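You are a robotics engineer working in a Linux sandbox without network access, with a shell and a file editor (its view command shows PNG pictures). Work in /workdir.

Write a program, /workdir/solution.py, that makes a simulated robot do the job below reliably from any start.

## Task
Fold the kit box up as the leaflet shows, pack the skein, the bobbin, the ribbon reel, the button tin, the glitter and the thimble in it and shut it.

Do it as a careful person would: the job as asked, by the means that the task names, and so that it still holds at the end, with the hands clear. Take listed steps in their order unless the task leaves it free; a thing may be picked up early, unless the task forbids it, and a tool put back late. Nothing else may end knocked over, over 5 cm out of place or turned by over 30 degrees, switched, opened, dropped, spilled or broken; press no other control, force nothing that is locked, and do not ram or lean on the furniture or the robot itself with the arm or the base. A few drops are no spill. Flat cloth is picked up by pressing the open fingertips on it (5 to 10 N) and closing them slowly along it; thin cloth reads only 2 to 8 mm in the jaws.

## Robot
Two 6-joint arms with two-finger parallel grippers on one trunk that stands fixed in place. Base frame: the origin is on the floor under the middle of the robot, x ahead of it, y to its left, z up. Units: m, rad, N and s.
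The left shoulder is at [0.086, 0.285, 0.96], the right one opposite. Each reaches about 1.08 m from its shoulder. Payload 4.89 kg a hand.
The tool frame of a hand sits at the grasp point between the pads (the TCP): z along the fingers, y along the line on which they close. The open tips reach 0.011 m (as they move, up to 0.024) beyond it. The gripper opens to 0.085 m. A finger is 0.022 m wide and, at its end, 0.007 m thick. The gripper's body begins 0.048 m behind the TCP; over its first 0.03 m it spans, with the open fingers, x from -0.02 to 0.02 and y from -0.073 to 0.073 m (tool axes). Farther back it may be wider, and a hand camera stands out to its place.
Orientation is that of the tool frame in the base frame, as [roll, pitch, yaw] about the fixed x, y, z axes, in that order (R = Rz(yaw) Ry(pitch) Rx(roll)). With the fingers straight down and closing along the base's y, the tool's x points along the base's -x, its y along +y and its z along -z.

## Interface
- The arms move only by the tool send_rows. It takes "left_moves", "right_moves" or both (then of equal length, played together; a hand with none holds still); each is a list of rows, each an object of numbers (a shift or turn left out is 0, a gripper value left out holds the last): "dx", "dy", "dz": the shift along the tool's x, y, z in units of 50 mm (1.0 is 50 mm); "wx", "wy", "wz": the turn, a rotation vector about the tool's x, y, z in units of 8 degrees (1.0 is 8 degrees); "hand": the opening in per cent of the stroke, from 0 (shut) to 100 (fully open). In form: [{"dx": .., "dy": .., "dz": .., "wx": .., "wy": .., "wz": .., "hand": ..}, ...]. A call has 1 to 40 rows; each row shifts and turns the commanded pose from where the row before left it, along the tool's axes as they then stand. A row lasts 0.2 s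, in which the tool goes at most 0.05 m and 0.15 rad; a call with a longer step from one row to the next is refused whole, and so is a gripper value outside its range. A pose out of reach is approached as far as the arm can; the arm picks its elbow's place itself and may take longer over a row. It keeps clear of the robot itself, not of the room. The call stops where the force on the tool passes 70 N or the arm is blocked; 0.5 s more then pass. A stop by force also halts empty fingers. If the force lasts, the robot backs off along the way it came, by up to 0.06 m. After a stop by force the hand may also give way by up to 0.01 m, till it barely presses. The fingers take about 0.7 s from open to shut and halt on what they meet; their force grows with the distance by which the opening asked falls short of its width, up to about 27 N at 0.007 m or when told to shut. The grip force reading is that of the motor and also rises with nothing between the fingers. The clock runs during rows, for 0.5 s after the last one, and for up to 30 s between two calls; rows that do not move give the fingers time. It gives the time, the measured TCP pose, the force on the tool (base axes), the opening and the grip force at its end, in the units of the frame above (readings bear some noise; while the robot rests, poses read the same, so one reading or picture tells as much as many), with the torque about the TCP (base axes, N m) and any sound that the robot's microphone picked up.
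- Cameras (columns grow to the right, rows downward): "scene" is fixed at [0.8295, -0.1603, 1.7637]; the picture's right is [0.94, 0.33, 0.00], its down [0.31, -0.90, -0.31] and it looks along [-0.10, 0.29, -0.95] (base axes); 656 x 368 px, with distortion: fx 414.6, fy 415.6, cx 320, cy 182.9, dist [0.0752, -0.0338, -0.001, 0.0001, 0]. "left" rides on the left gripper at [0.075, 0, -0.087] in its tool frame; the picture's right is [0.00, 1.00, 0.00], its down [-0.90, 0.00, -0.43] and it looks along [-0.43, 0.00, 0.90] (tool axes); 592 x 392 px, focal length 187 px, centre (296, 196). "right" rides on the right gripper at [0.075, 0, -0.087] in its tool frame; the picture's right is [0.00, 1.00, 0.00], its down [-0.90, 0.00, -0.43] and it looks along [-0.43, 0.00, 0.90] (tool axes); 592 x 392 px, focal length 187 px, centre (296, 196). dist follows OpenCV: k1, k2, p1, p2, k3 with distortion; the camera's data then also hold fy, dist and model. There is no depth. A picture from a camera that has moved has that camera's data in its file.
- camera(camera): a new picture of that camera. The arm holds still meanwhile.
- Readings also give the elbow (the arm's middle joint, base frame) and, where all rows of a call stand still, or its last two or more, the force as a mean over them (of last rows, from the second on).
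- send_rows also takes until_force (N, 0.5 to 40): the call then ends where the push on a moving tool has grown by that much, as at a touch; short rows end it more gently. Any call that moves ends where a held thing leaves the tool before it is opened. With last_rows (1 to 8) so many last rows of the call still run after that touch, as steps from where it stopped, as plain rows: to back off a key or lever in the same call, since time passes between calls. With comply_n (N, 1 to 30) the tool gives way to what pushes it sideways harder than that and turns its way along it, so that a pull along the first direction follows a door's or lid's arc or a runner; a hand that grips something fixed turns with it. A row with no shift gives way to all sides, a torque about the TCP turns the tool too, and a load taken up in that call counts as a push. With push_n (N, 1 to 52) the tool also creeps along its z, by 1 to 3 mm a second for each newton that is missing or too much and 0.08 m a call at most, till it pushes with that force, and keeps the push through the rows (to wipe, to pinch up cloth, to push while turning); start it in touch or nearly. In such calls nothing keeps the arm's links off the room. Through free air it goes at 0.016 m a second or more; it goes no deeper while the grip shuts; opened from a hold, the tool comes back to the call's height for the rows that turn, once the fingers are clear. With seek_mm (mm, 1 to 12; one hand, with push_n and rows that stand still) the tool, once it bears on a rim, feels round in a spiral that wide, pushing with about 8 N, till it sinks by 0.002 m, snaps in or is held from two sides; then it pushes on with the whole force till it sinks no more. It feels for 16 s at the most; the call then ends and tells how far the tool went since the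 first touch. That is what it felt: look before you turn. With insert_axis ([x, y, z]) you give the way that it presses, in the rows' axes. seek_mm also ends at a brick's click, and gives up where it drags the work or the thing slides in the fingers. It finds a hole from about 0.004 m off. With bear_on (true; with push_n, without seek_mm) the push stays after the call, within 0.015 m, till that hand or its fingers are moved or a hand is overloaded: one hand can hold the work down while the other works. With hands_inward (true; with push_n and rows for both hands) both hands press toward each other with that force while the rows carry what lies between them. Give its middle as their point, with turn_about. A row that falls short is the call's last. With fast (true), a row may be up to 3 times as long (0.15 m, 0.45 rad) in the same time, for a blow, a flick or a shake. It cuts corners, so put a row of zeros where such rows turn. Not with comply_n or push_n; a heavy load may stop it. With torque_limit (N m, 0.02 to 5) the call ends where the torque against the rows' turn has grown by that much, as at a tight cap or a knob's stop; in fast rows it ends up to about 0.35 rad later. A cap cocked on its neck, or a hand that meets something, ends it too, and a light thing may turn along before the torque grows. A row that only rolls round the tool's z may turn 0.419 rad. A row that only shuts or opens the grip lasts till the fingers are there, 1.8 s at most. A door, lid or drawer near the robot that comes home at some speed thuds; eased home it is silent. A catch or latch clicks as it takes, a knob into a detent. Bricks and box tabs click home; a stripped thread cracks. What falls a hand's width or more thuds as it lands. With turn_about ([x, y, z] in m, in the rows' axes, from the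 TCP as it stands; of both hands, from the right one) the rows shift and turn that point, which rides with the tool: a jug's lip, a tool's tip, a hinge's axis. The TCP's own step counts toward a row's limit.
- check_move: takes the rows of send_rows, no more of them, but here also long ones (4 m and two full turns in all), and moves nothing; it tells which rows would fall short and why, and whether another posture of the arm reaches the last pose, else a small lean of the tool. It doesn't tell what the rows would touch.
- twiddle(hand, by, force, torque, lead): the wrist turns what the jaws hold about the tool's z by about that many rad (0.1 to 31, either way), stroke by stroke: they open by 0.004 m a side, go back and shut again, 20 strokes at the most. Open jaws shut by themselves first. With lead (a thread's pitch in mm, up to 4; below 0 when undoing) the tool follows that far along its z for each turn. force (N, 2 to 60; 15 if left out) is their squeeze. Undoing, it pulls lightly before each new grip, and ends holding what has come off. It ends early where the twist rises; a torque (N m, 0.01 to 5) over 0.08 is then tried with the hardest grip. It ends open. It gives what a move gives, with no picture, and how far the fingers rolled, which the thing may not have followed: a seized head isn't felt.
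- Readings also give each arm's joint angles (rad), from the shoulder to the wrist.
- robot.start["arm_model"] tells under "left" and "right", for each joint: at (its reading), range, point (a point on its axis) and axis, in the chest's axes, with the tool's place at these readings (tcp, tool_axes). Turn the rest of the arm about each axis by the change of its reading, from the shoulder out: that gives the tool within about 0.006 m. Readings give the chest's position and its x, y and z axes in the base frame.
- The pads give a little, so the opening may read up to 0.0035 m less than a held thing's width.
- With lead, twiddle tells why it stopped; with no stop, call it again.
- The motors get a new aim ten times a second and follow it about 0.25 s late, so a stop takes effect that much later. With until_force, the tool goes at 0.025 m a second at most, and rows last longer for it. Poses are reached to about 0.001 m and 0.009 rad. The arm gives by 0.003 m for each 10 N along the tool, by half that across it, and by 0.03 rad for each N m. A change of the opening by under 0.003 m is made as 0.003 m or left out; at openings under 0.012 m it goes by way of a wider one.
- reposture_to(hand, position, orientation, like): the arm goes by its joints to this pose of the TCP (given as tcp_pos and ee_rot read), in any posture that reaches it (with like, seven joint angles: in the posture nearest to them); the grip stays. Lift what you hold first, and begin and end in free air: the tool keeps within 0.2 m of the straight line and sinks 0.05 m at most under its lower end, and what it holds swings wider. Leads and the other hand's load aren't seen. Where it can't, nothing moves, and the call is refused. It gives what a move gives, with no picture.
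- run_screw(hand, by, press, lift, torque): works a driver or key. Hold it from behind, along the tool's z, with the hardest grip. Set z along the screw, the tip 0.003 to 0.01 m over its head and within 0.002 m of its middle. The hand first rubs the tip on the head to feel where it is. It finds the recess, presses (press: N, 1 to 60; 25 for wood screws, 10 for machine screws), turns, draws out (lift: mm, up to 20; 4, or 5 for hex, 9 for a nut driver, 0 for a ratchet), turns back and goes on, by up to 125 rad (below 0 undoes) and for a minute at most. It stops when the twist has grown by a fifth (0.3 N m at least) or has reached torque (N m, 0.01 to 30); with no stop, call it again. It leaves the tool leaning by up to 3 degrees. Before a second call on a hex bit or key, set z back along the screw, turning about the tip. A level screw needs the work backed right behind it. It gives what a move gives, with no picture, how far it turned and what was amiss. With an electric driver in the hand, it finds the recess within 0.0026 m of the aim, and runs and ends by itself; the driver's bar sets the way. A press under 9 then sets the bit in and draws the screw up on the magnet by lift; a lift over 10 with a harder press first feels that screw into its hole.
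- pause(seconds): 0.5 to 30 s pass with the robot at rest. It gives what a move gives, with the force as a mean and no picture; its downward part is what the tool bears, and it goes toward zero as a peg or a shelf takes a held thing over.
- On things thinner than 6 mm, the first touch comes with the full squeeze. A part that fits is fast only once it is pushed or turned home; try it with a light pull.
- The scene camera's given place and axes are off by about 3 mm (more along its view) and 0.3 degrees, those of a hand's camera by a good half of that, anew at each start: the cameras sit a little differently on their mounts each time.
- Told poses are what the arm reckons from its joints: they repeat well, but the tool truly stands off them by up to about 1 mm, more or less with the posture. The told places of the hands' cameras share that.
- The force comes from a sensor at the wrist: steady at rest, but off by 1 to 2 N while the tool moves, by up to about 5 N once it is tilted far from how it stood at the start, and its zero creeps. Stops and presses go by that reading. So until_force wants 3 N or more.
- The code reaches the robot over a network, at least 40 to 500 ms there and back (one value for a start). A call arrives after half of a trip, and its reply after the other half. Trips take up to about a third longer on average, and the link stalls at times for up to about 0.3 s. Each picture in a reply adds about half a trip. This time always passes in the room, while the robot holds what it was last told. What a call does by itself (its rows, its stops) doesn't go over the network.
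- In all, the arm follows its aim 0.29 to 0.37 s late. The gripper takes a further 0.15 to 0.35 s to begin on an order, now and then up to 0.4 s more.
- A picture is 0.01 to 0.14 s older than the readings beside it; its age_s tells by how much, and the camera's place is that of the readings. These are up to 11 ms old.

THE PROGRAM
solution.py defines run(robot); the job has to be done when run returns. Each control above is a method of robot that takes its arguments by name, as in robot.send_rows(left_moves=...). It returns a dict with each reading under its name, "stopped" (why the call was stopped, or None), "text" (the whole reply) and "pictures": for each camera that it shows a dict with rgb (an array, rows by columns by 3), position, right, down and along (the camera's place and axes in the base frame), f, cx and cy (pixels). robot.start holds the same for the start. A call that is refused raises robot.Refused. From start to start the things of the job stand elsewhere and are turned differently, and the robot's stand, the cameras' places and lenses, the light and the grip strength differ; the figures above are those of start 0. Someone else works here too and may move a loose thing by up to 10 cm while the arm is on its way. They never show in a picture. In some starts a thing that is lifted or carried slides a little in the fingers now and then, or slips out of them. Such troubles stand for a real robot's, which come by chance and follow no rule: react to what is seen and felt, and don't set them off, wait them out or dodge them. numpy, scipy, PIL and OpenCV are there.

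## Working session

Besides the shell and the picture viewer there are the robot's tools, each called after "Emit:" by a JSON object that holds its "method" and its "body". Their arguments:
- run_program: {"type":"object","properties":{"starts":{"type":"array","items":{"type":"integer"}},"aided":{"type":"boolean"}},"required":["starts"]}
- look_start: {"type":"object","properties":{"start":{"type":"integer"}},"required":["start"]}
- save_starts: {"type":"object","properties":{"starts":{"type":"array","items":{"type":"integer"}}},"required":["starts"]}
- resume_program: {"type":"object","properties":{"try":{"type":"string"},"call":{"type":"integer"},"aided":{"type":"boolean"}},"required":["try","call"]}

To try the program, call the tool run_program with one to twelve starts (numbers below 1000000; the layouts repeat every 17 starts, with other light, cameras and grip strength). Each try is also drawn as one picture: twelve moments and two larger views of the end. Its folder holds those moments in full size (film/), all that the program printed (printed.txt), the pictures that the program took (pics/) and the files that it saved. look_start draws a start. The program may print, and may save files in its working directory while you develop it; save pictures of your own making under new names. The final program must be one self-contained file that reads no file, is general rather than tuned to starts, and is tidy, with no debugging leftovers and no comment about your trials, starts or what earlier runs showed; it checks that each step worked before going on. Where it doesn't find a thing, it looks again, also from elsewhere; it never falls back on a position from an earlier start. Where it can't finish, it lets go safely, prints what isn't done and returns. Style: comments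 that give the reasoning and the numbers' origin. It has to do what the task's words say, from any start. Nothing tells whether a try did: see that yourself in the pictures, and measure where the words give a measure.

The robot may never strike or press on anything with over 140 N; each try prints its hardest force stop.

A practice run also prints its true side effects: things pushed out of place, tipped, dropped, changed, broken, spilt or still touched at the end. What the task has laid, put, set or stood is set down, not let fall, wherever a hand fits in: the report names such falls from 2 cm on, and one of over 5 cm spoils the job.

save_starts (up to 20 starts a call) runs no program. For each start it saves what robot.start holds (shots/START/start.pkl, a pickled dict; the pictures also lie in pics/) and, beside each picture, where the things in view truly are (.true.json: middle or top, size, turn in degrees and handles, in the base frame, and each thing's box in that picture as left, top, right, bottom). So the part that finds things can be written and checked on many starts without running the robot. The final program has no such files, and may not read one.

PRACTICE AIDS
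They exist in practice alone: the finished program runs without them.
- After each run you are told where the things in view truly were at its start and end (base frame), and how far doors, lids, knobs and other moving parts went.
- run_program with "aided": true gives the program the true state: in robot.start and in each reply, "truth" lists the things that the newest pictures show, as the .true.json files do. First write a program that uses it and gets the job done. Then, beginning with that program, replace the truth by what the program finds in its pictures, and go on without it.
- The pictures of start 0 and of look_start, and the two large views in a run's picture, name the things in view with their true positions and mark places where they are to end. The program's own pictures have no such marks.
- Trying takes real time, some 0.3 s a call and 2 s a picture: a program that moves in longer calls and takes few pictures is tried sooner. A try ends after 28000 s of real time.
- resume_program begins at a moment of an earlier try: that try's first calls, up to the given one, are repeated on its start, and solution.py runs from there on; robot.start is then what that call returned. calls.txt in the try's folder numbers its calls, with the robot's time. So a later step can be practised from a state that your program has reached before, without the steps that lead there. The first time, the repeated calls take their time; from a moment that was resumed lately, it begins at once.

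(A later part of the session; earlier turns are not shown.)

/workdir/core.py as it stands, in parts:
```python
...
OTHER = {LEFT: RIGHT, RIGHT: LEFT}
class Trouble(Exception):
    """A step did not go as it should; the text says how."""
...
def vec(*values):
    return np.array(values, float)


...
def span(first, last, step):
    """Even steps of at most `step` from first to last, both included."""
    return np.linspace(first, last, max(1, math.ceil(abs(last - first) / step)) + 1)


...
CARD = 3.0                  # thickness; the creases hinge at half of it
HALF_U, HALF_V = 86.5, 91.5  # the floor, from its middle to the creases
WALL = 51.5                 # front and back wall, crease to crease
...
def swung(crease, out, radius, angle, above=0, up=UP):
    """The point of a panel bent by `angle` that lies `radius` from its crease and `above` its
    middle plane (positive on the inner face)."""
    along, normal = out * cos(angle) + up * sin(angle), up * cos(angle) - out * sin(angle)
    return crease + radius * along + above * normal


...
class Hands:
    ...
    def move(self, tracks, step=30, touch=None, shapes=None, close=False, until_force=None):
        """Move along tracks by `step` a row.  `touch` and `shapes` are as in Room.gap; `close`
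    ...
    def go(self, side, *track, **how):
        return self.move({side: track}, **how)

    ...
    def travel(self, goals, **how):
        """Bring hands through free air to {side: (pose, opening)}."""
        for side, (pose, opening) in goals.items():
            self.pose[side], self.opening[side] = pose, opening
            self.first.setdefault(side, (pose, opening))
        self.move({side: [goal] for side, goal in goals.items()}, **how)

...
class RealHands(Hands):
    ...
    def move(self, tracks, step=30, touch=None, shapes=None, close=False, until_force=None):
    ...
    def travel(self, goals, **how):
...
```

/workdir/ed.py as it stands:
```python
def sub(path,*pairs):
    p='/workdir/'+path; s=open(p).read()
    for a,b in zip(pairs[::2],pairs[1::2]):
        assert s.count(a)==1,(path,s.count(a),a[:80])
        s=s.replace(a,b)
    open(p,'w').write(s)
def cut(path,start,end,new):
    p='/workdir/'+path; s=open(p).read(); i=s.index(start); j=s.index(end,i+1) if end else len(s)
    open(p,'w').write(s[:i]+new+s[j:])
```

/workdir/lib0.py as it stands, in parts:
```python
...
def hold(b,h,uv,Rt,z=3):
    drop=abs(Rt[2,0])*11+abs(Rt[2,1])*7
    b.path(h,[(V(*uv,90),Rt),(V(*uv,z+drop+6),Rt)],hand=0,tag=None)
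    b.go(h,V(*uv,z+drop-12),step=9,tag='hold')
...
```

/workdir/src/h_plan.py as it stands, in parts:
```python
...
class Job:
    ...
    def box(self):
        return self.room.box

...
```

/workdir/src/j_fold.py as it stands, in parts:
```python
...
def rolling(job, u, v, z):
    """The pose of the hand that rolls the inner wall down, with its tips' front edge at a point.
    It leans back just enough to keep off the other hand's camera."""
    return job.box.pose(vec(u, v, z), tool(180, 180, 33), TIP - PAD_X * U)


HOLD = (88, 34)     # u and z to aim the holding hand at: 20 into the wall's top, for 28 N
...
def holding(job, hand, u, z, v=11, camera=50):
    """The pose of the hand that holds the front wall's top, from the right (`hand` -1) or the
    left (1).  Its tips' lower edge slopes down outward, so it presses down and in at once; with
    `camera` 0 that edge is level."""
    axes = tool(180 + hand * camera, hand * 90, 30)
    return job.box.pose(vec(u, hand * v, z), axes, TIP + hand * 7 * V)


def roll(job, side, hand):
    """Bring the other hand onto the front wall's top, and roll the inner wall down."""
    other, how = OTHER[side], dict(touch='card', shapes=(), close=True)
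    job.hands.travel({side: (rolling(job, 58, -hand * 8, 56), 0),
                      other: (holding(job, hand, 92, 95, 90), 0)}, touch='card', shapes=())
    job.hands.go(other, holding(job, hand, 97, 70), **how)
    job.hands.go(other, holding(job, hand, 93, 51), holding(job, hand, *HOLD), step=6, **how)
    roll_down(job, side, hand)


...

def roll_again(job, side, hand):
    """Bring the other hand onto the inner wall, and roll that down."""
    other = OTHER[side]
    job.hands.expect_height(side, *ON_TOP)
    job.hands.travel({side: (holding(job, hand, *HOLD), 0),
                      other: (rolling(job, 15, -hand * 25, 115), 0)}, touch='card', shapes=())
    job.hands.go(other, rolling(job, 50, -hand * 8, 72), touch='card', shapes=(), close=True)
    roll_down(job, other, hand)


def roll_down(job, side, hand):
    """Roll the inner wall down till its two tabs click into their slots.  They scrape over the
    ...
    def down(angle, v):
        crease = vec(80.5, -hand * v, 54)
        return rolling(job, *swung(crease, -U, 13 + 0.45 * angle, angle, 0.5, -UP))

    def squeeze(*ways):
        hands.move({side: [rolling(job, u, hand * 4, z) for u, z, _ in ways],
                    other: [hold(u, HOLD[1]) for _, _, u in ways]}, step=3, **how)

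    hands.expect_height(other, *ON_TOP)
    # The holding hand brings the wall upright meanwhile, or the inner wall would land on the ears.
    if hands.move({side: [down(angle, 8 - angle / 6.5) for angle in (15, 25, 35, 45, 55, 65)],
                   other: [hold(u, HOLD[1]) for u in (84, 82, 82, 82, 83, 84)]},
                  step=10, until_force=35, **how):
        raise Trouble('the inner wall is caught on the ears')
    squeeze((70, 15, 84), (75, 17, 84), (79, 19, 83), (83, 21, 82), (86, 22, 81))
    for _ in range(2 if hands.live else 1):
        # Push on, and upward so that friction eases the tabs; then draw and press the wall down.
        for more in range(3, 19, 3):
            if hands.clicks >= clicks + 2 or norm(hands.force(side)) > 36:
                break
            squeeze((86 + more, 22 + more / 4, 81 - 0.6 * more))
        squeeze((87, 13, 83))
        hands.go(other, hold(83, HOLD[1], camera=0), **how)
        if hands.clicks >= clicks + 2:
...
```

```bash
cd /workdir && cat src/k_steps.py src/m_job.py src/l_shut.py
```

```text
# ---------------------------------------------------------------------------------------------
# The ways of doing each fold
# ---------------------------------------------------------------------------------------------

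def plan_bend(job, name):
    """The pin stands nearly in line with the push, or the blank would turn about it.  For the
    flap it stands well onto the lid, or the lid would rise instead."""
    _, crease, out, _ = PANELS[name]
    kind, along = name.split()[-1], np.cross(UP, out)
    depths = {'side': (126, 150, 100), 'wing': (109, 135, 87), 'flap': (96, 115, 130)}[kind]
    spots = [(abs(off) / 40 + i / 5, *(crease - depth * out + off * along)[:2])
             for i, depth in enumerate(depths) for off in (-25, 0, 25)]
    variants = [(abs(off) / 40 + abs(lean) / 3, (side, name, off, camera, lean))
                for side in OTHER for off in (0, -20, 20) for camera in (0, 180)
                for lean in (0, -8, 8)]
    shapes = [job.box.bent({name: angle}) for angle in (45, 90, 135, 165)]
    return job.plan(bend, variants, pins(job, spots), shapes)


def plan_ear(job, name):
    end, hand = np.sign(PANELS[name][1][:2])
    spots = [(abs(u + 30) / 100 + abs(v + 20) / 100, end * u, hand * v)
             for u in (-70, -30, 10) for v in (-50, -20, 10)]
    variants = [(abs(cos(camera)), (side, name, camera))
                for side in OTHER for camera in range(0, 360, 45)]
    shapes = [job.box.bent({name: angle}) for angle in (-40, 45, 90, 135, 165)]
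    return job.plan(bend_ear, variants, pins(job, spots), shapes)


def plan_two(job, first, second, stands, shapes):
    """A step that one hand begins while the other pins the box, and that both finish."""
    ways = [job.plan(second, [(0, (side, hand))]) for side in OTHER for hand in HANDED]
    way = job.plan(first, [(way.cost, way.arguments) for way in ways if way], stands, shapes)
    return way and way._replace(sequel=second)


def plan_front(job, name):
    spots = [(abs(u + 35) / 100, u, v) for u in (-35, -70, -120) for v in (-35, 0, 35)]
    shapes = [job.box.bent({'front wall': 90, 'wall top': 90})]
    rolled = job.box.angle['wall top'] + job.box.angle['inner wall']
    scripts = (raise_front, roll) if rolled < 65 else (catch_front, roll_again)
    return plan_two(job, *scripts, pins(job, spots), shapes)


def plan_back(job, name):
    spots = [(0, u, v) for u in (0, 30) for v in (-35, 0, 35)]
    variants = [(abs(slant - 40) / 20, (side, hand, camera, slant)) for side in OTHER
                for hand in HANDED for camera in (0, 180) for slant in (25, 40, 55)]
    shapes = [job.box.bent({'back wall': angle}) for angle in (45, 75, 95)]
    return job.plan(raise_back, variants, pins(job, spots), shapes)


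def plan_shut(job, name):
    # The pin bears on the middle of the front wall's top, as the floor is taken up by now.
    stands, away = [], 45 * UP + 45 * heading(job.box.yaw)
    for hand, toward, lean in itertools.product(HANDED, (75, 55, 30, 0), (30, 45)):
        axes = tool(hand * toward, hand * toward, lean)
        edge = vec(84, hand * 35, 54.5)
        stands.append(Stand(0, job.box.pose(edge, axes, TIP + PAD_X * U), 18, away))
    shapes = [job.box.bent(AJAR)]
    return plan_two(job, lower_lid, tuck, lambda side: stands, shapes)


def plan_drag(job, goal):
    variants = [(abs(along) / 60 + abs(lean) / 20, (side, goal, hand, along, camera, lean))
                for hand in HANDED if abs(job.box.angle[f'{HANDED[hand]} side'] - 90) < 25
                for side in OTHER for along in (-45, -25, 0, 25, 45) for camera in (0, 180)
                for lean in (0, -20, 20)]
    shapes = [job.box.moved(pose) for pose in between(job.box.frame, goal, 4)]
    return job.plan(drag, variants, job.parking, shapes)


# A fold: how it is planned, the angles that it leaves, and the least angle that will do for each
# panel that is looked at afterwards.
Fold = collections.namedtuple('Fold', 'plan angles least')


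def leaflet_folds():
    """The folds in the leaflet's order."""
    folds = {}
    for hand in (RIGHT, LEFT):
        # Bending a side far over presses its ears on the floor, which leaves them bent outward.
        side, ears = f'{hand} side', (f'{hand} front ear', f'{hand} back ear')
        folds[side] = Fold(plan_bend, {side: 90, **dict.fromkeys(ears, -40)},
                           {side: 82, **dict.fromkeys(ears, -90)})
    for ear in (f'{hand} {end} ear' for end in ('front', 'back') for hand in (RIGHT, LEFT)):
        folds[ear] = Fold(plan_ear, {ear: 90}, {ear: 80})
    folds['front wall'] = Fold(plan_front, dict.fromkeys(LOCKED, 89.5), {'front wall': 80})
    for wing in ('right wing', 'left wing'):
        folds[wing] = Fold(plan_bend, {wing: 90}, {wing: 84})
    folds['flap'] = Fold(plan_bend, {'flap': 70}, {'flap': 52})
    folds['back wall'] = Fold(plan_back, {'back wall': 32, 'lid': 1}, {'back wall': 18})
    folds['lid'] = Fold(plan_shut, {'back wall': 90, 'lid': 91, 'flap': 90}, {'back wall': 80})
    return folds


FOLDS = leaflet_folds()


# ---------------------------------------------------------------------------------------------
# Where the box is best worked on
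# ---------------------------------------------------------------------------------------------

# Runs of folds that are best done in one place, and the (x, y, yaw) where to begin the search for
# it: there the arms' model has most room for them.
STAGES = [(list(FOLDS)[:7], [(600, 100, 0)]),
          (list(FOLDS)[7:11], [(670, 100, 10), (660, 250, -35)]),
          (list(FOLDS)[11:], [(540, 150, 40), (640, 0, -30)])]


def forecast(job, pose, names):
    """The cost of these folds with the box at a pose; infinite if one cannot be done there."""
    trial, total = job.twin(), 0
    trial.place_box(job.box.moved(pose))
    states = {}
    for name in names:
        states[name], trial.room.box = trial.box, trial.box.bent(FOLDS[name].angles)
    # The late folds are the most demanding, so they are asked first.
    for name in reversed(names):
        trial.room.box = states[name]
        way = FOLDS[name].plan(trial, name)
        if way is None:
            return np.inf
        total += max(way.cost - 4, 0)     # up to 4 is what any fold may cost in a good place
    return total


def free_places(job):
    """Level frames to which the box can be slid without sweeping anything or leaving the table."""
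    box, room = job.box, job.room
    rim = np.vstack([carry(pose, np.insert(EDGES[name][0][::4], 2, 0, axis=1))
                     for name, pose in box.moved(np.eye(4)).panel_frames().items()
                     if name != 'wall top' and name != 'floor'])
    solids = room.fixed_solids() + [thing.solid() for thing in room.things.values()
                                    if not is_packed(job, thing)]
    # While the lid is flat, the pin needs the table under it and under the floor.  Later the box
    # has to stand on the table with room to spare, as the raised lid's weight hangs out behind.
    borne = ([(u, v, 0) for u in (-280, 65) for v in (-70, 70)] if box.angle['back wall'] < 15
             else [(u, v, 0) for u in (-100, 95) for v in (-100, 100)])

    def gaps(poses):
        points = rim @ poses[:, :3, :3].transpose(0, 2, 1) + poses[:, None, :3, 3]
        return np.array([solid.distance(points).min() for solid in solids])

    need = np.minimum(gaps(box.frame[None]) - 3, 15)
    within_reach = range(460, 760, 30), range(-200, 360, 25), range(-60, 61, 10)
    for x, y, yaw in itertools.product(*within_reach):
        pose = level(vec(x, y, room.top), yaw)
        far, angle = apart(box.frame, pose)
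        if far < 260 and carry(invert(room.table) @ pose, borne)[:, :2].min() > 5:
            way = between(box.frame, pose, math.ceil((far + 6 * angle) / 20) + 1)
            yield pose, lambda way=way: (gaps(way[-1:]) > need).all() and (gaps(way) > need).all()


def best_move(job, names):
    """A planned drag to where these folds go well, or None if it is best to stay."""
    def scaled(x, y, yaw):
        return vec(x / 50, y / 90, yaw / 20)

    spots = next(spots for stage, spots in STAGES if names[-1] in stage)
    best = (forecast(job, job.box.frame, names) - 2, None)
    if best[0] <= 0:
        return None
    places = list(free_places(job))
    points = np.reshape([scaled(*pose[:2, 3], azimuth(pose[:3, 0])) for pose, _ in places], (-1, 3))
    rank = np.min([norm(points - scaled(*spot)) for spot in spots], axis=0)
    rank += 0.3 * norm(points - scaled(*job.box.origin[:2], job.box.yaw))
    budget = 40
    while budget > 0 and best[0] > 1 and rank.min(initial=np.inf) < np.inf:
        i = rank.argmin()
        rank[i], (pose, is_free) = np.inf, places[i]
        if is_free():
            cost = forecast(job, pose, names)
            way = plan_drag(job, pose) if cost < best[0] else None
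            best = (cost, way) if way else best
            # Try somewhere else next, and not for long once there is a place that will do.
            rank += 1.5 * np.exp(-norm(points - points[i]) ** 2)
            budget -= 1 if best[0] == np.inf else 4
    return best[1]


# ---------------------------------------------------------------------------------------------
# The job
# ---------------------------------------------------------------------------------------------

def retreat(job, height=125):
    """Let go of the card, and draw both hands back along their fingers, which takes them apart."""
    hands = job.hands
    for side in sorted(OTHER, key=lambda side: -hands.pose[side][2, 3]):
        try:
            if 1.5 < hands.width(side) < 12:
                hands.grip(side, 30)
            rise = job.room.top + height - carry(hands.pose[side], TIP)[2]
            back = -hands.pose[side][:3, 2]
            if rise > 0:
                first = shifted(hands.pose[side], min(rise, 70) * back / max(back[2], 0.7))
                hands.go(side, first, shifted(first, max(rise - 70, 0) * UP), step=15)
        except Trouble as trouble:
            print(f'Could not lift the {side} hand: {trouble}')


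def prepare(job, plan, *wanted):
    """Plan a step and bring the hands to its start; again if anything proves to be elsewhere.  The
    step is about the `wanted` thing, or else about the box."""
    def places():
        return [job.box.frame, *(job.room.things[name].frame for name in SIZES)]

    for _ in range(5):
        way, planned = plan(), places()
        if way is None:
            raise NoWay('the arms have no way to do it')
        job.begin(way)
        pictures = [job.picture(side) for side in (way.arguments[:1] if wanted else OTHER)]
        if not wanted:
            look(job, pictures=pictures)
        check_things(job, pictures, wanted)
        far, angles = np.transpose(list(map(apart, planned, places())))
        if far.max() < 6 and angles[0] < 2 and angles.max() < 7:
            way.stand.follow(job.box.frame @ invert(planned[0]))
            job.begin(way)
            return way
    raise Trouble('things do not stay put')


def play(job, way):
    """Do a planned fold, with the other hand pinning the box."""
    hands, stand, pinning = job.hands, way.stand, OTHER[way.arguments[0]]
    hands.go(pinning, shifted(stand.pose, 6 * UP))
    # Leaning fingers give as much again as the arm does.
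    hands.nudge(pinning, -(6 + 1.25 * stand.force / hands.STIFFNESS) * UP, step=9)
    hands.press(pinning, -UP, stand.force, 8)
    way.script(job, *way.arguments)
    hands.go(pinning, shifted(stand.pose, 4 * UP), stand.above, step=20)
    if way.sequel:
        way.sequel(job, *way.arguments)


def fold(job, name):
    """Make a fold and see that it has taken; if not, again, harder and further."""
    plan, angles, least = FOLDS[name]
    for job.failures in range(5):
        try:
            if plan(job, name) is None:
                make_room(job, [name])
            play(job, prepare(job, lambda: plan(job, name)))
            job.box.angle.update(angles)
        except Trouble as trouble:
            print(f'The {name} gave trouble: {trouble}')
            retreat(job)
        look(job, list(least))
        short = max(angle - job.box.angle[panel] for panel, angle in least.items())
        if short <= 0:
            job.failures = 0
            if name == 'front wall':
                job.box.angle.update(angles)    # it stands only when locked, and all is square then
            return
        print(f'The {name} is {short:.0f} degrees short')
    raise Trouble(f'the {name} could not be folded')


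def make_room(job, names):
    """Slide the box to where these folds can be done, unless they can be done where it is."""
    way = best_move(job, names)
    if way is not None:
        goal = way.arguments[1]
        way = prepare(job, lambda: plan_drag(job, goal))
        drag(job, *way.arguments)
        look(job)


def recover(job):
    """After trouble with a thing: see whether the hand still holds it, and raise the hand."""
    if job.load is None:
        return
    hands, (side, thing, grasp) = job.hands, job.load
    hands.wait(1)
    if not hands.holds(side):
        under = hands.pose[side] @ invert(grasp)
        under[2, 3] = job.room.top
        job.load, job.room.things[thing.name] = None, thing.moved(under)
    hands.nudge(side, max(job.room.top + 75 - carry(hands.pose[side], TIP)[2], 1) * UP, step=15)


def pack(job, name):
    """Put a thing in the box, unless it is there, and see that it lies there."""
    for _ in range(10):
        if job.load is None and is_packed(job, job.room.things[name]):
            return
        try:
            if job.load is None:
                take(job, *prepare(job, lambda: plan_pack(job, name), name).arguments[:3])
            # The box is loose too: it is looked at before the way to it, and from right over it.
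            look(job)
            way, planned = plan_pack(job, name), job.box.frame
            job.begin(way)
            side, goal = way.arguments
            bring(job, goal)
            glance(job, [side])
            if max(apart(planned, job.box.frame)) > 8:
                raise Trouble('the box has been moved')
            put(job, goal)
        except Trouble as trouble:
            print(f'The {name} gave trouble: {trouble}')
            recover(job)
        if job.load is None:
            find(job, name)
    # Against a wall no finger fits beside it, but it is in the box all the same.
    if job.load or not is_packed(job, job.room.things[name], 20):
        raise Trouble(f'the {name} could not be packed')


def count_contents(job):
    """See all six in the box at once, and pack again what is not."""
    for _ in range(3):
        pictures = [picture for camera in (0, 180) for picture in job.view(
            job.box.origin, 250, cameras=job.box.yaw + camera + span(-60, 60, 30))]
        look(job, pictures=pictures)
        check_things(job, pictures, SIZES)
        strays = [name for name in SIZES if not is_packed(job, job.room.things[name], 20)]
        if not strays:
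            return
        for name in strays:
            pack(job, name)
    raise Trouble('things do not stay in the box')


def shut(job):
    """Shut the lid, and see that it stays shut."""
    for _ in range(4):
        try:
            make_room(job, ['lid'])
            play(job, prepare(job, lambda: plan_shut(job, 'lid')))
        except Trouble as trouble:
            print(f'The lid gave trouble: {trouble}')
        retreat(job, 250)       # over a lid that springs up again
        look_at_lid(job)
        gap = 180 - job.box.angle['back wall'] - job.box.angle['lid']
        if gap < 6 and job.box.angle['back wall'] > 80:
            return
        print(f'The lid stands {gap:.0f} degrees open')
        if gap > 60:
            count_contents(job)
            for name in SIZES:
                pack(job, name)     # something may be in its way
    raise Trouble('the lid could not be shut')


def let_go(job):
    """Set down what a hand holds, on a free place or else right there, and lift the hands."""
    try:
        way = job.load and plan_deliver(job, places_on_table)
        if way:
            job.begin(way)
            deliver(job, *way.arguments)
        elif job.load:
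            side, thing, grasp = job.load
            height = (job.hands.pose[side] @ invert(grasp))[2, 3] - job.room.top
            job.hands.nudge(side, -height * UP, step=5, until_force=4)
            job.hands.grip(side, thing.width + 8)
    except Trouble as trouble:
        print(f'Could not set it down: {trouble}')
    retreat(job, 200)


def steps():
    """The job in order: what each step is for, and its function and arguments."""
    yield 'find the blank and the six things', lambda job: find_all(job, survey(job)), ()
    # The blank can be slid only by a side that stands, and has to be done with before the lid.
    first, *walls = STAGES[0][0]
    for names in ([first], walls, STAGES[1][0]):
        if names != [first]:
            yield f'make room for the {names[0]}', make_room, [names]
        for name in names:
            yield f'fold the {name}', fold, [name]
    for name in SIZES:
        yield f'pack the {name}', pack, [name]
    yield 'count the contents', count_contents, ()
    yield 'shut the lid', shut, ()


def run(robot):
    job, to_do = Job(robot), list(steps())
    try:
        while to_do:
            _, step, arguments = to_do[0]
            step(job, *arguments)
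            del to_do[0]
        print('The box is folded, packed and shut.')
    except Exception as trouble:    # whatever it is, the hands have to end clear
        print(f'Stopped: {trouble}.')
        print('Not done: ' + ', '.join(purpose for purpose, *_ in to_do) + '.')
        let_go(job)
# ---------------------------------------------------------------------------------------------
# Shutting the lid
# ---------------------------------------------------------------------------------------------

LID_CREASE = vec(-HALF_U, 0, 53)    # once the back wall stands
AJAR = {'back wall': 88, 'lid': 48}  # as far as the lid goes while the other hand pins the box


def on_lid(job, hand, slope, off=vec(0, 0, 0)):
    """The pose of the shut hand that holds the lid down at a slope, near its free end.  It works
    left (`hand` 1) or right (-1) of the middle, and leans that way to make room for the other."""
    lean = min((90 - slope) * 0.45, 22)
    point = swung(LID_CREASE + hand * 50 * V, U, 140, slope, 1.5 + PAD_X * sin(lean))
    return job.box.pose(point + off, tool(hand * 90, hand * 90, lean), TIP + hand * 7 * V)


def lower_lid(job, side, hand):
    """Push the back wall up from behind, and the lid over."""
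    def at(point):
        return job.box.pose(point + hand * 50 * V, tool(hand * 90), TIP + hand * 7 * V)

    job.hands.travel({side: (at(vec(-310, 0, 220)), 0)})
    track = [at(vec(-310, 0, 75))]
    track += [at(swung(vec(-HALF_U, 0, CARD / 2), -U, 216, angle) - 22 * UP)
              for angle in span(30, 90, 6)]
    track += [on_lid(job, hand, slope) for slope in (84, 76, 66, 56, 48, 41)]
    job.hands.go(side, *track, step=20, touch='card', shapes=())
    job.box.angle.update(AJAR)


def tuck(job, side, hand):
    """Take the lid over with the other hand, fold the flap in behind the front wall and press the
    lid down, while the first hand stands behind the box."""
    hands, other, how = job.hands, OTHER[side], dict(touch='card', shapes=(), close=True)
    crease = LID_CREASE - hand * 25 * V

    def straddling(slope, lower, rise=0):
        # One open finger lies on the lid, 42 from its corner, and the other at `lower`.
        upper = swung(crease, U, LID - 42, slope, 1.5)
        u, _, z = lower - upper
        opening, slant = math.hypot(u, z), math.degrees(math.atan2(-z, u))
        return job.box.pose((upper + lower) / 2 + rise * UP, tool(-hand * 90, 0, slant),
                            reach(opening) * UP), opening

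    def on_flap(slope, angle, rise=0, depth=23):
        corner = swung(crease, U, LID, slope)
        return straddling(slope, swung(corner, U, depth, slope - angle, 1.5), rise)

    def behind(u, z):
        return job.box.pose(vec(u, crease[1], z), tool(180, 180, 15), reach(70) * UP), 70

    flap = job.box.angle['flap']
    hands.travel({side: (on_lid(job, hand, 41), 0), other: on_flap(28, flap, 75)},
                 touch='card', shapes=())
    hands.go(side, on_lid(job, hand, 35), on_lid(job, hand, 29), step=8, **how)
    job.box.angle['lid'] = 60
    glance(job)
    hands.go(other, on_flap(28, flap, 25), on_flap(28, flap, 10), on_flap(28, flap),
             on_flap(25, flap + 3), on_flap(22, flap + 7), **how)
    hands.go(side, on_lid(job, hand, 29, vec(-10, hand * 10, 25)),
             job.box.pose(vec(-60, hand * 80, 130), tool(hand * 135, hand * 120, 15)),
             behind(-125, 90), **how)
    hands.go(side, behind(-112, 38), behind(-97, 38), step=10, **how)
    hands.go(other, *[on_flap(*way) for way in ((20, 84), (19, 92), (18, 98), (18, 104), (15, 104),
                                                (12, 104), (9, 104, 0, 20))], **how)
    hands.go(other, *[straddling(slope, vec(u, crease[1], z)) for slope, u, z
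                      in ((6, 84, 60), (3, 90, 59), (0, 94, 58), (-1.5, 94, 57))], **how)
    hands.wait(5)
    hands.nudge(other, 10 * UP, step=3, **how)
    hands.nudge(other, 60 * UP, **how)
    hands.go(side, behind(-122, 38), behind(-142, 100), step=10, **how)
```

```bash
cd /workdir && cat d_x.py; echo ------; cat d_log.py; echo -----; cat build.py; echo -----; cat seg.sh; echo ----; cat t_front.py; ls runs | tail -30
```

```text
def roll_down(job, side, hand):
    hands, other, how = job.hands, OTHER[side], dict(touch='card', shapes=(), close=True)
    hold = functools.partial(holding, job, hand)
    def down(angle, v):
        crease = vec(80.5, -hand * v, 54)
        return rolling(job, *swung(crease, -U, 13 + 0.45 * angle, angle, 0.5, -UP))
    if not hands.live: return
    snap(job,side)
    for angle in (15,25,32,39,45,51,58,65):
        hands.go(side,down(angle, 8 - angle / 6.5),step=10,**how)
        snap(job,side)
        if norm(hands.force(side))>30: break
    snap(job,other,'scene')
    1/0
@guarded
def run(robot):
    job=restore(robot,SAVED)
    fold(job,'front wall')
------


# ---- development harness (not part of the final program) ----
import pickle,traceback,base64,builtins,time
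np.set_printoptions(suppress=True,precision=1,linewidth=200)
REC=[]; NCALL=[0]; JOB=[None]; STATES={}; TRUTH={}
def log(*a):
    with open('log.txt','a') as f: builtins.print(*a,file=f)
_call=RealHands.call
def _logged(self,control,**kw):
    r=_call(self,control,**kw); NCALL[0]+=1
    if control=='camera':
        tt=r.get('truth') or []; tt=tt.get('things',tt) if isinstance(tt,dict) else tt
        TRUTH.clear(); TRUTH.update({t['name']:t for t in tt})
        REC.append(dict({k:v for k,v in {**self.reply,**r}.items() if k not in('arm_model','pictures')},n=NCALL[0],box=box_state(self.room.box),mounts=copy.deepcopy(JOB[0].mounts),
            pictures={c:{k:v for k,v in s.items() if k!='rgb'} for c,s in r['pictures'].items()}))
        log(NCALL[0],'  pic',kw['camera'],true_line(self.room.box))
    else:
        ex=[l[:170] for l in r['text'].split('\n') if l and not l.startswith(('left','right','chest','time_s')) and 'as much as was asked' not in l and 'stops so far' not in l]
        out=[]
        for s in OTHER:
            if s+'_moves' in kw or norm(self.force(s))>3:
                p=carry(self.measured(s),TIP); f=self.force(s); b=self.room.box
                if b is not None: p=carry(invert(b.frame),p); f=f@b.frame[:3,:3]
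                out.append(f"{s[0].upper() if s+'_moves' in kw else s[0]}{p.round(1)} F{f.round(0)} w{self.width(s):.1f}"+(f" g{r[s+'_grip_force']:.0f}" if self.width(s)>1.5 and r[s+'_grip_force']>1 else ''))
        log(NCALL[0],'t%.0f'%r['time_s'],' '.join(out),('STOP '+str(r['stopped'])[:75]) if r['stopped'] else '',ex or '')
    return r
RealHands.call=_logged
def box_state(b): return None if b is None else (b.origin.copy(),b.yaw,dict(b.angle))
TNAME={'right side':'left side','left side':'right side','right front ear':'left front ear','left front ear':'right front ear','right back ear':'left back ear','left back ear':'right back ear','right wing':'left lid wing','left wing':'right lid wing','flap':'lid flap'}
def short(n): return ''.join(w[0] for w in n.split()) if ' ' in n else n
def true_line(b):
    if not TRUTH or b is None: return ''
    out=[]
    if 'kit box' in TRUTH:
        t=TRUTH['kit box']; out.append(f"true@{carry(invert(b.frame),1000*vec(*t['centre']))[:2]} {wrap(t['yaw']-90-b.yaw):.1f} tilt{t['tilt']}")
    for n in PANELS:
        t=TRUTH.get('kit box '+TNAME.get(n,n))
        if t and 'now' in t and abs(t['now'])>1: out.append(f"{short(n)}={t['now']:.0f}")
    for n in SIZES:
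        t=TRUTH.get(n)
        if t and (n not in LAST or norm(vec(*t['centre'])-LAST[n]['centre'])>0.004 or t['tilt']!=LAST[n]['tilt']):
            LAST[n]=t; log('    TRUE',n,1000*vec(*t['centre']),'inbox',carry(invert(b.frame),1000*vec(*t['centre'])),'yaw',t['yaw'],'tilt',t['tilt'])
    return ' '.join(out)
LAST={}
def mark(name):
    j=JOB[0]; log('=====',name,'call',NCALL[0])
    st={k:v for k,v in j.__dict__.items() if k not in('hands','room','load')}
    room=dict(j.room.__dict__); room['box']=box_state(j.room.box); room['things']={n:dict(t.__dict__) for n,t in j.room.things.items()}
    STATES[name]=dict(n=NCALL[0],job=copy.deepcopy(st),room=copy.deepcopy(room),pose=dict(j.hands.pose),opening=dict(j.hands.opening),zero=dict(j.hands.zero))
    pickle.dump(STATES,open('states.pkl','wb')); pickle.dump(REC,open('rec.pkl','wb'))
def restore(robot,sts):
    extra='left_tcp_pos' not in robot.start
    class R:
        Refused=robot.Refused
        start=robot.pause(seconds=0.5) if extra else robot.start
        def __getattr__(s,k): return getattr(robot,k)
    j=Job(R()); st=min(sts,key=lambda st:sum(sum(apart(st['pose'][s],j.hands.pose[s])) for s in OTHER)); JOB[0]=j; j.__dict__.update(st['job']); j.room.__dict__.update(st['room']); NCALL[0]=st['n']+extra
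    o,y,a=st['room']['box']; j.room.box=Box(o,y); j.room.box.angle=a
    j.room.things={}
    for n,d in st['room']['things'].items(): t=Thing.__new__(Thing); t.__dict__.update(d); j.room.things[n]=t
    j.hands.pose,j.hands.opening,j.hands.zero=st['pose'],st['opening'],st['zero']
    return j
def guarded(f):
    def run(robot):
        try: f(robot)
        except Exception:
            log(traceback.format_exc()); builtins.print(traceback.format_exc()[-500:])
        pickle.dump(REC,open('rec.pkl','wb'))
    return run

NAMES=list(SIZES)
def est_line(b):
    return f"est@{b.origin.round(1)} {b.yaw:.1f} "+' '.join(f"{short(n)}={a:.0f}" for n,a in b.angle.items() if abs(a)>1)
_locate=locate
def locate(box,pictures,changed=()):
    b,sure=_locate(box,pictures,changed)
    log('    locate',len(pictures),sure,[f'{x:.0f}/{y}' for x,y in [edge_tally(b,pictures,n) for n in [PANELS,*([n] for n in changed)]]],est_line(b),'|',true_line(b))
    return b,sure
_begin=Job.begin
def begin(self,way):
    log('    begin %.1f'%way.cost,way.script.__name__,[a if not isinstance(a,np.ndarray) else '' for a in way.arguments],'least %.0f'%way.trial.least,(carry(invert(self.box.frame),carry(way.stand.pose,TIP)).round(),(way.stand.pose[:3,2]@self.box.frame[:3,:3]).round(2).tolist()) if way.stand and way.stand.force else '')
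    _begin(self,way)
Job.begin=begin
def true_things(job):
    for n in NAMES:
        if n in TRUTH: job.room.things[n]=Thing(n,level(vec(*1000*vec(*TRUTH[n]['centre'][:2]),job.room.top),TRUTH[n]['yaw'] if n=='skein' else 0))

_follow=RealHands.follow
def follow(self,side,poses,opening):
    n=NCALL[0]; _follow(self,side,poses,opening)
    if NCALL[0]>n:
        m=self.measured(side); b=self.pose[side]
        log('    off',side[0],(m[:3,3]-b[:3,3]).round(1),Rotation.from_matrix(m[:3,:3]@b[:3,:3].T).as_rotvec(degrees=True).round(1))
RealHands.follow=follow
def snap(job,*cams):
    for c in cams or ('scene',): job.picture(c)

def print(*a): log('PRINT',*a); builtins.print(*a)
-----
import glob,sys
src=''.join(open(f).read() for f in sorted(glob.glob('/workdir/src/*.py')))
open('/workdir/core.py','w').write(src.rstrip()+'\n')
if len(sys.argv)>1:
    extra=''.join(open(f).read() for f in sys.argv[1:] if f!='final')
    open('/workdir/solution.py','w').write(src.rstrip()+'\n'+extra)
-----
#!/bin/bash
# seg.sh RUN PATTERN BEFORE AFTER [nth]
f=$(ls -d /workdir/runs/$1*)/log.txt
grep -v "  off \|   near " $f > /workdir/tmp/seg.txt
n=$(grep -n "$2" /workdir/tmp/seg.txt | sed -n "${5:-1}p" | cut -d: -f1)
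sed -n "$((n-$3)),$((n+$4))p" /workdir/tmp/seg.txt | sed 's/[rl][fb]e=[-0-9]*//g; s/ [rl]s=[0-9]*//g; s/tilt0//; s/\. / /g; s/\.\]/]/g; s/  */ /g' | cut -c1-${W:-190}
----
import re,glob,sys
for f in sorted(glob.glob('runs/%s*/log.txt'%sys.argv[1])):
    L=[l.rstrip() for l in open(f) if '  off ' not in l and ' near ' not in l]
    def P(l):
        return [([float(x) for x in m[2].split()],[float(x) for x in m[3].split()]) for m in re.finditer(r' ([LR])\[([^\]]*)\] F\[([^\]]*)\]',l)]
    on=False; out=[]
    for i,l in enumerate(L):
        if l.startswith('    begin') and ('raise_front' in l or 'catch_front' in l) and not on: on=True; out=[l[14:40]]; fm=0
        if not on: continue
        for p,F in P(l):
            if 78<p[0]<88 and 52<p[2]<64 and abs(p[1])<12 and not any('iron' in o for o in out[-1:]) and not any('hold' in o for o in out): out.append('iron %.0f,%.1f F%.0f'%(p[0],p[2],F[2]))
            if 90<p[0]<102 and 44<p[2]<53 and not any('hold' in o for o in out): out.append('hold %.0f,%.1f F%.0f,%.0f'%(p[0],p[2],F[0],F[2]))
            if p[2]<20 and 55<p[0]<90: fm=max(fm,-F[0])
        if 'click' in l: out.append('click*%d'%l.count('click'))
        if 'PRINT' in l: out.append(l[6:60])
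        if 'locate' in l and len(out)>1:
            out.append('Fmax %.0f'%fm); out.append(l.split('|')[1]); print(f[5:16],' '.join(re.sub(r'[rl][fb]e=[-0-9]*| [rl]s=[0-9]*|tilt0','',o) for o in out)); on=False
056_start4
056_start6
056_start7
056_start8
057_start7
058_start10
058_start11
058_start12
058_start13
058_start14
058_start15
058_start16
058_start6
058_start7
058_start9
059_start10
060_start17
060_start18
060_start19
060_start20
060_start21
060_start22
060_start23
060_start27
060_start28
060_start30
060_start32
060_start33
061_start17
062_start17
```

```bash
cd /workdir && python t_front.py 060; python t_front.py 058; ./seg.sh 062 "begin" 0 45; ls runs/062_start17 runs/062_start17/pics
```

```text
060_start17 raise_front ['left', -1] l iron 83,57.6 F11 The front wall gave trouble: stopped in row 6 (left ha Fmax 0  true@[-0.9 -1.8] 0.1     fw=48 wt=49 iw=49
060_start17 catch_front ['right', -1]  hold 94,51.4 F19,24 click*2 Fmax 27  true@[-1.1 -2.3] 0.2     fw=90 wt=93 iw=86
060_start18 raise_front ['left', -1] l iron 82,57.1 F13 hold 98,52.5 F5,27 click*2 Fmax 21  true@[ 0.  -1.6] 0.3     fw=90 wt=92 iw=87
060_start19 raise_front ['left', -1] l iron 83,57.7 F11 hold 98,51.3 F23,22 click*2 Fmax 24  true@[-0.9 -0.8] -0.4     fw=90 wt=91 iw=88
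060_start20 raise_front ['left', -1] l iron 84,57.9 F14 hold 97,52.1 F24,22 click*2 Fmax 24  true@[-1.1 -1.6] -0.1     fw=89 wt=91 iw=88
060_start21 raise_front ['left', -1] l iron 83,57.6 F14 hold 97,52.7 F21,24 click*2 Fmax 26  true@[-0.5 -0.8] -0.3     fw=89 wt=90 iw=89
060_start22 raise_front ['right', 1] l iron 83,57.8 F12 click*2 Fmax 28  true@[-1.1  1.2] -0.1     fw=90 wt=93 iw=86
060_start23 raise_front ['left', -1] l iron 83,57.6 F13 hold 97,52.5 F22,28 click*2 Fmax 22  true@[ 0.  -0.8] 0.1     fw=90 wt=92 iw=87
060_start27 raise_front ['right', 1] l iron 84,57.8 F13 hold 97,52.6 F22,24 click*2 Fmax 23  true@[-1.8 -0.6] -0.1     fw=90 wt=91 iw=88
060_start28 raise_front ['left', -1] l iron 84,57.7 F12 click*2 iron 88,54.5 F26 Fmax 31  true@[-0.7 -1.8] -0.3     fw=90 wt=92 iw=87
060_start30 raise_front ['right', 1] l iron 82,57.8 F14 click*2 Fmax 32  true@[-1.4 -0.3] 0.3     fw=90 wt=93 iw=86
060_start32 raise_front ['left', -1] l iron 84,57.4 F12 click*2 Fmax 28  true@[-0.8 -1.1] -0.4     fw=90 wt=92 iw=87
060_start33 raise_front ['left', -1] l iron 82,56.9 F11 click*2 iron 88,54.5 F28 Fmax 36  true@[-0.4 -1.3] -0.3     fw=90 wt=92 iw=87
058_start10 raise_front ['right', 1] l iron 83,57.6 F13 hold 98,52.3 F25,22 click*2 Fmax 22  true@[-2.3  0.6] 0.0     fw=90 wt=92 iw=87
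058_start11 raise_front ['left', -1] l iron 83,57.5 F12 click*2 iron 88,54.6 F29 Fmax 24  true@[-0.3 -1.4] 0.1     fw=90 wt=92 iw=87
058_start12 raise_front ['left', -1] l iron 83,58.1 F11 hold 98,51.9 F24,23 click*2 Fmax 21  true@[-0.9 -2.5] -0.3     fw=89 wt=92 iw=87
058_start13 raise_front ['right', 1] l iron 83,57.4 F12 click*2 hold 96,52.9 F15,28 Fmax 20  true@[-1.1  0.4] -0.3     fw=89 wt=92 iw=88
058_start14 raise_front ['left', -1] l iron 84,57.8 F12 hold 96,52.1 F23,22 click*2 Fmax 25  true@[-0.7 -2.4] -0.4     fw=89 wt=90 iw=89
058_start15 raise_front ['left', -1] l iron 82,57.4 F8 hold 97,52.5 F22,26 click*2 Fmax 29  true@[-0.4 -2.9] -0.5      fw=90 wt=92 iw=87
058_start16 raise_front ['left', -1] l iron 84,57.1 F12 hold 95,52.5 F20,24 click*2 Fmax 20  true@[-0.5 -2.6] -0.3     fw=89 wt=92 iw=87
058_start6/ raise_front ['left', -1] l iron 82,57.2 F11 click*2 Fmax 28  true@[ 0.2 -2.3] -0.4     fw=90 wt=93 iw=86
058_start7/ raise_front ['right', 1] l iron 84,57.7 F10 hold 97,52.0 F25,25 click*2 Fmax 23  true@[-1.4 -0.6] -0.3     fw=90 wt=93 iw=86
058_start9/ raise_front ['left', -1] l iron 83,56.6 F11 click*2 iron 88,54.5 F27 Fmax 31  true@[ 2.  -2.2] -0.4     fw=89 wt=92 iw=87
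 begin 3.3 raise_front ['left', -1] least 17 (array([-120., -35., 7]), [0.19, 0.32, -0.93])
132 t290 L[209.8 6.5 79.7] F[-0 1 0] w0.0 
133 t292 R[-121.1 -35.3 77.6] F[ 0 -0 0] w0.0 
 TRUE skein [1079 239 756] inbox [496.5 140.6 16.1] yaw -86.0 tilt 0
 TRUE bobbin [880 362 753] inbox [297.3 263.1 13.1] yaw 143.0 tilt 0
 TRUE ribbon reel [1035 65 749] inbox [452.9 -33.5 9.1] yaw 67.0 tilt 0
 TRUE button tin [951 150 750] inbox [368.7 51.3 10.1] yaw -91.0 tilt 0
 TRUE glitter [825 70 752] inbox [242.9 -29 12.1] yaw -24.0 tilt 0
 TRUE thimble [1004 141 751] inbox [421.8 42.4 11.1] yaw 42.0 tilt 0
134 pic left true@[-1.1 -0.5] 0.1 
135 pic right true@[-1.1 -0.5] 0.1 
 locate 2 True ['305/383'] est@[582.4 100.8 739.9] -0.1 | true@[-1.4 -1.8] 0.1 
 begin 3.3 raise_front ['left', -1] least 17 (array([-120., -35., 7]), [0.19, 0.32, -0.93])
136 t295 R[-121.7 -35.7 77.3] F[-0 0 -0] w0.0 
137 t296 R[-121.4 -35 12.4] F[-0 0 0] w0.0 
138 t297 R[-121.3 -35 6.7] F[-6 -4 29] w0.0 
139 t299 L[209 6.4 80.4] F[ 0 -0 -0] w0.0 r[-121.3 -35 6.7] F[-6 -4 29] w0.0 
140 t300 L[209.6 6.8 6.7] F[-0 0 0] w0.0 r[-121.3 -34.9 6.7] F[-6 -4 30] w0.0 
141 t302 L[209.5 6.9 -0.2] F[-1 1 7] w0.0 r[-121.2 -34.9 6.7] F[-5 -3 29] w0.0 
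142 t304 L[205.6 6.6 0.1] F[1 0 2] w0.0 r[-121.2 -34.9 6.7] F[-5 -4 29] w0.0 
143 t305 L[202.1 8.7 2 ] F[19 3 0] w0.0 r[-121.8 -34.7 6.6] F[-7 -4 30] w0.0 
144 t308 L[175 7.2 40.8] F[5 1 2] w0.0 r[-121.8 -34.7 6.8] F[-7 -3 30] w0.0 
145 t310 L[206.3 7 28.8] F[-0 0 1] w0.0 r[-121.8 -34.7 6.8] F[-8 -4 30] w0.0 
146 t316 L[160.5 6.8 53.9] F[-0 0 1] w0.0 r[-121.7 -34.6 6.7] F[-7 -3 30] w0.0 
147 t319 L[95.3 6.8 67 ] F[2 1 2] w0.0 r[-121.6 -34.6 6.8] F[-7 -3 30] w0.0 
148 t322 L[82.1 7 57.6] F[-0 2 12] w0.0 r[-121.6 -34.5 6.8] F[-6 -3 29] w0.0 
149 t323 L[82.7 7.1 55.5] F[ 0 3 17] w0.0 r[-121.6 -34.5 6.8] F[-6 -3 29] w0.0 
150 t324 L[82.9 6.9 54.7] F[-1 4 20] w0.0 r[-121.6 -34.5 6.8] F[-6 -3 29] w0.0 
151 t328 l[82.7 6.8 54.5] F[-2 4 20] w0.0 r[-121.5 -34.5 6.8] F[-6 -3 29] w0.0 
152 t330 L[48 7 50] F[-3 1 3] w0.0 r[-121.5 -34.5 6.8] F[-6 -3 29] w0.0 
153 t332 l[48.4 7.4 49.9] F[0 0 3] w0.0 R[-121.6 -34.7 77.6] F[-0 -0 -0] w0.0 
154 t337 R[ 95.6 -87 97.8] F[-0 0 1] w0.0 
155 t338 R[101.2 -8.5 72.4] F[-0 -0 -0] w0.0 
156 t340 l[48.2 7.2 51.2] F[1 1 5] w0.0 R[98 -8.7 55.8] F[ 7 -1 36] w0.0 
157 pic left true@[1.6 0.2] 0.1 tilt1 fw=72 wt=85 iw=26
158 t342 L[49.1 7.2 48.3] F[-11 9 16] w0.0 r[98.4 -8.6 56.2] F[ 8 -1 35] w0.0 
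159 pic left true@[1.6 0.2] 0.1 tilt1 fw=73 wt=76 iw=38
160 t343 L[47.6 5.3 45.6] F[-8 9 20] w0.0 r[97.4 -8.5 56.9] F[ 5 -2 37] w0.0 
161 pic left true@[1.6 0.2] 0.1 fw=74 wt=71 iw=46
162 t344 L[47.2 4.2 42.8] F[-7 10 23] w0.0 r[96.7 -8.6 57.4] F[ 3 -3 38] w0.0 
163 pic left true@[ 1.6 -0.8] 0.1 fw=75 wt=66 iw=53
164 t346 L[46.8 2.8 38.5] F[-7 10 22] w0.0 r[96.6 -8.4 58.1] F[ 2 -3 40] w0.0 
165 pic left true@[ 1.6 -0.8] 0.1 fw=77 wt=54 iw=70
166 t347 L[47.1 2 33.6] F[-6 8 22] w0.0 r[95.8 -8.4 58.7] F[-0 -3 41] w0.0 
167 pic left true@[ 1.6 -0.8] 0.1 fw=80 wt=45 iw=83
168 t348 L[47.7 1 29.5] F[-5 8 21] w0.0 r[94.8 -8.5 59.1] F[-3 -4 42] w0.0 
runs/062_start17:
calls.txt
film
film.png
log.txt
pics
printed.txt
rec.pkl
solution.py

runs/062_start17/pics:
160_right.json
160_right.png
163_left.json
163_left.png
164_right.json
164_right.png
189_left.json
189_left.png
191_left.json
191_left.png
193_left.json
193_left.png
195_left.json
195_left.png
197_left.json
197_left.png
199_left.json
199_left.png
201_left.json
201_left.png
203_left.json
203_left.png
205_left.json
205_left.png
206_right.json
206_right.png
207_scene.json
207_scene.png
```

```bash
cd /workdir && cat > e.py <<'EOF'
from ed import *
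cut('src/j_fold.py','def roll(job, side, hand):','def roll_again(','''def seize_front(job, side, hand, angle, **how):
    """Push the front wall upright from an angle and slip onto its top.  Pressed down while it
    leans out, its inner wall would be caught on the ears."""
    def behind(angle, gap=0, rise=0):
        u, _, z = swung(vec(HALF_U, 0, CARD / 2), U, WALL, angle)
        return holding(job, hand, u + 7 + gap, z - 14 + rise)

    how.update(touch='card', shapes=())
    job.hands.travel({side: (behind(angle, 16, 70), 0)}, **how)
    job.hands.go(side, behind(angle, 16), *map(behind, span(angle, 92, 8)), step=15, **how)
    job.hands.go(side, holding(job, hand, 92, 53), holding(job, hand, 88, 53),
                 holding(job, hand, *HOLD), step=5, **how)


def roll(job, side, hand):
    """Bring the other hand onto the front wall's top, and roll the inner wall down."""
    job.hands.travel({side: (rolling(job, 58, -hand * 8, 56), 0)}, touch='card', shapes=())
    seize_front(job, OTHER[side], hand, 62, close=True)     # it has sprung back to about 70
    roll_down(job, side, hand)


def catch_front(job, side, hand):
    """Seize a front wall that has sprung right back."""
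    seize_front(job, side, hand, job.box.angle['front wall'])


''')
sub('src/j_fold.py','''    # The holding hand brings the wall upright meanwhile, or the inner wall would land on the ears.
    if hands.move({side: [down(angle, 8 - angle / 6.5) for angle in (15, 25, 35, 45, 55, 65)],
                   other: [hold(u, HOLD[1]) for u in (84, 82, 82, 82, 83, 84)]},
                  step=10, until_force=35, **how):
        raise Trouble('the inner wall is caught on the ears')
    squeeze((70, 15, 84), (75, 17, 84), (79, 19, 83), (83, 21, 82), (86, 22, 81))
''','''    hands.go(side, *[down(angle, 8 - angle / 6.5) for angle in span(25, 65, 10)], step=10, **how)
    squeeze((70, 15, 86), (75, 17, 84), (79, 19, 83), (83, 21, 82), (86, 22, 81))
''')
EOF
python e.py; grep -n "def plan" -A62 src/h_plan.py | sed -n 1,110p
```

```text
84:    def plan(self, script, variants, stands=None, shapes=None):
85-        """The cheapest Way to do a step, or None.
86-
87-        `variants` are (cost, arguments) for the script.  With `stands`, the first argument is the
88-        one hand that the script moves, and stands(side) lists places for the other; `shapes` are
89-        then the states of the box that it must keep clear of.
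90-        """
91-        best, rated = Way(np.inf), {}
92-        for cost, arguments in sorted(variants, key=lambda variant: variant[0]):
93-            if cost >= best.cost:
94-                break
95-            trial = self.rehearse(script, arguments, arguments[:1] if stands else OTHER)
96-            if trial is None:
97-                continue
98-            cost += risk(trial.least, trial.spare)
99-            for side, (pose, _) in trial.first.items():
100-                cost += self.effort(side, Posture(side, pose))[0]
101-            if not stands:
102-                best = Way(cost, script, arguments, trial) if cost < best.cost else best
103-                continue
104-            other = OTHER[arguments[0]]
105-            if other not in rated:
106-                places = stands(other)
107-                costs, spheres = self.rate(other, [[stand.above, stand.pose] for stand in places],
108-                                           0, 'card', shapes)
109-                costs += [stand.cost for stand in places]
110-                rated[other] = [(costs[i], places[i], spheres[i]) for i in costs.argsort()]
111-            swept = np.concatenate(trial.swept)
112-            for more, stand, spheres in rated[other]:
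113-                if cost + more >= best.cost:
114-                    break
115-                # A few poses of the acting hand rule out most places quickly.
116-                if cost + more + risk(gap_between(swept[::10], spheres[1]).min()) < best.cost:
117-                    total = cost + more + risk(min(gap_between(swept, spheres[1]).min(),
118-                                                   gap_between(swept[0], spheres[0])))
119-                    if total < best.cost:
120-                        best = Way(total, script, arguments, trial, stand)
121-        return best if best.cost < np.inf else None
122-
123-    def rate(self, side, poses, opening, touch, shapes=None):
124-        """For each row of poses, what it costs an arm to take them all, and its spheres there."""
125-        posture, rows = Posture(side, poses), np.shape(poses)[:2]
126-        spheres = posture.spheres(opening)
127-        gaps = np.minimum(self.room.gap(spheres, touch, shapes), own_gap(spheres))
128-        costs = risk(gaps.reshape(rows).min(1), posture.spare.reshape(rows).min(1))
129-        return costs + self.effort(side, posture)[::rows[1]], spheres.reshape(*rows, -1, 3)
130-
131-    def parking(self, side):
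132-        """Places in the air for an idle hand: where it is, or high up on its own side."""
133-        here, outward = self.hands.pose[side], 1 if side == LEFT else -1
134-        if self.load and side == self.load.side:
135-            return [Stand(0, here)]
136-        stands = [Stand(0, here)] if self.room.gap(self.hands.spheres(side))[0] > 25 else []
137-        for x, y in itertools.product((300, 450, 600), (100, 250, 400, 550)):
138-            place = vec(x, outward * y, self.room.top + 340)
139-            posture = Posture(side, frame(place, tool(180)))
140-            pose = posture.rolled_to(Posture(side, here).joints[:, 5].clip(-2.5, 2.5))[0]
141-            stands.append(Stand(1, pose))
142-        return stands
143-
144-    def effort(self, side, posture):
145-        """A small cost for the way from where an arm is to each pose of a posture."""
146-        here = self.hands.pose[side]
```

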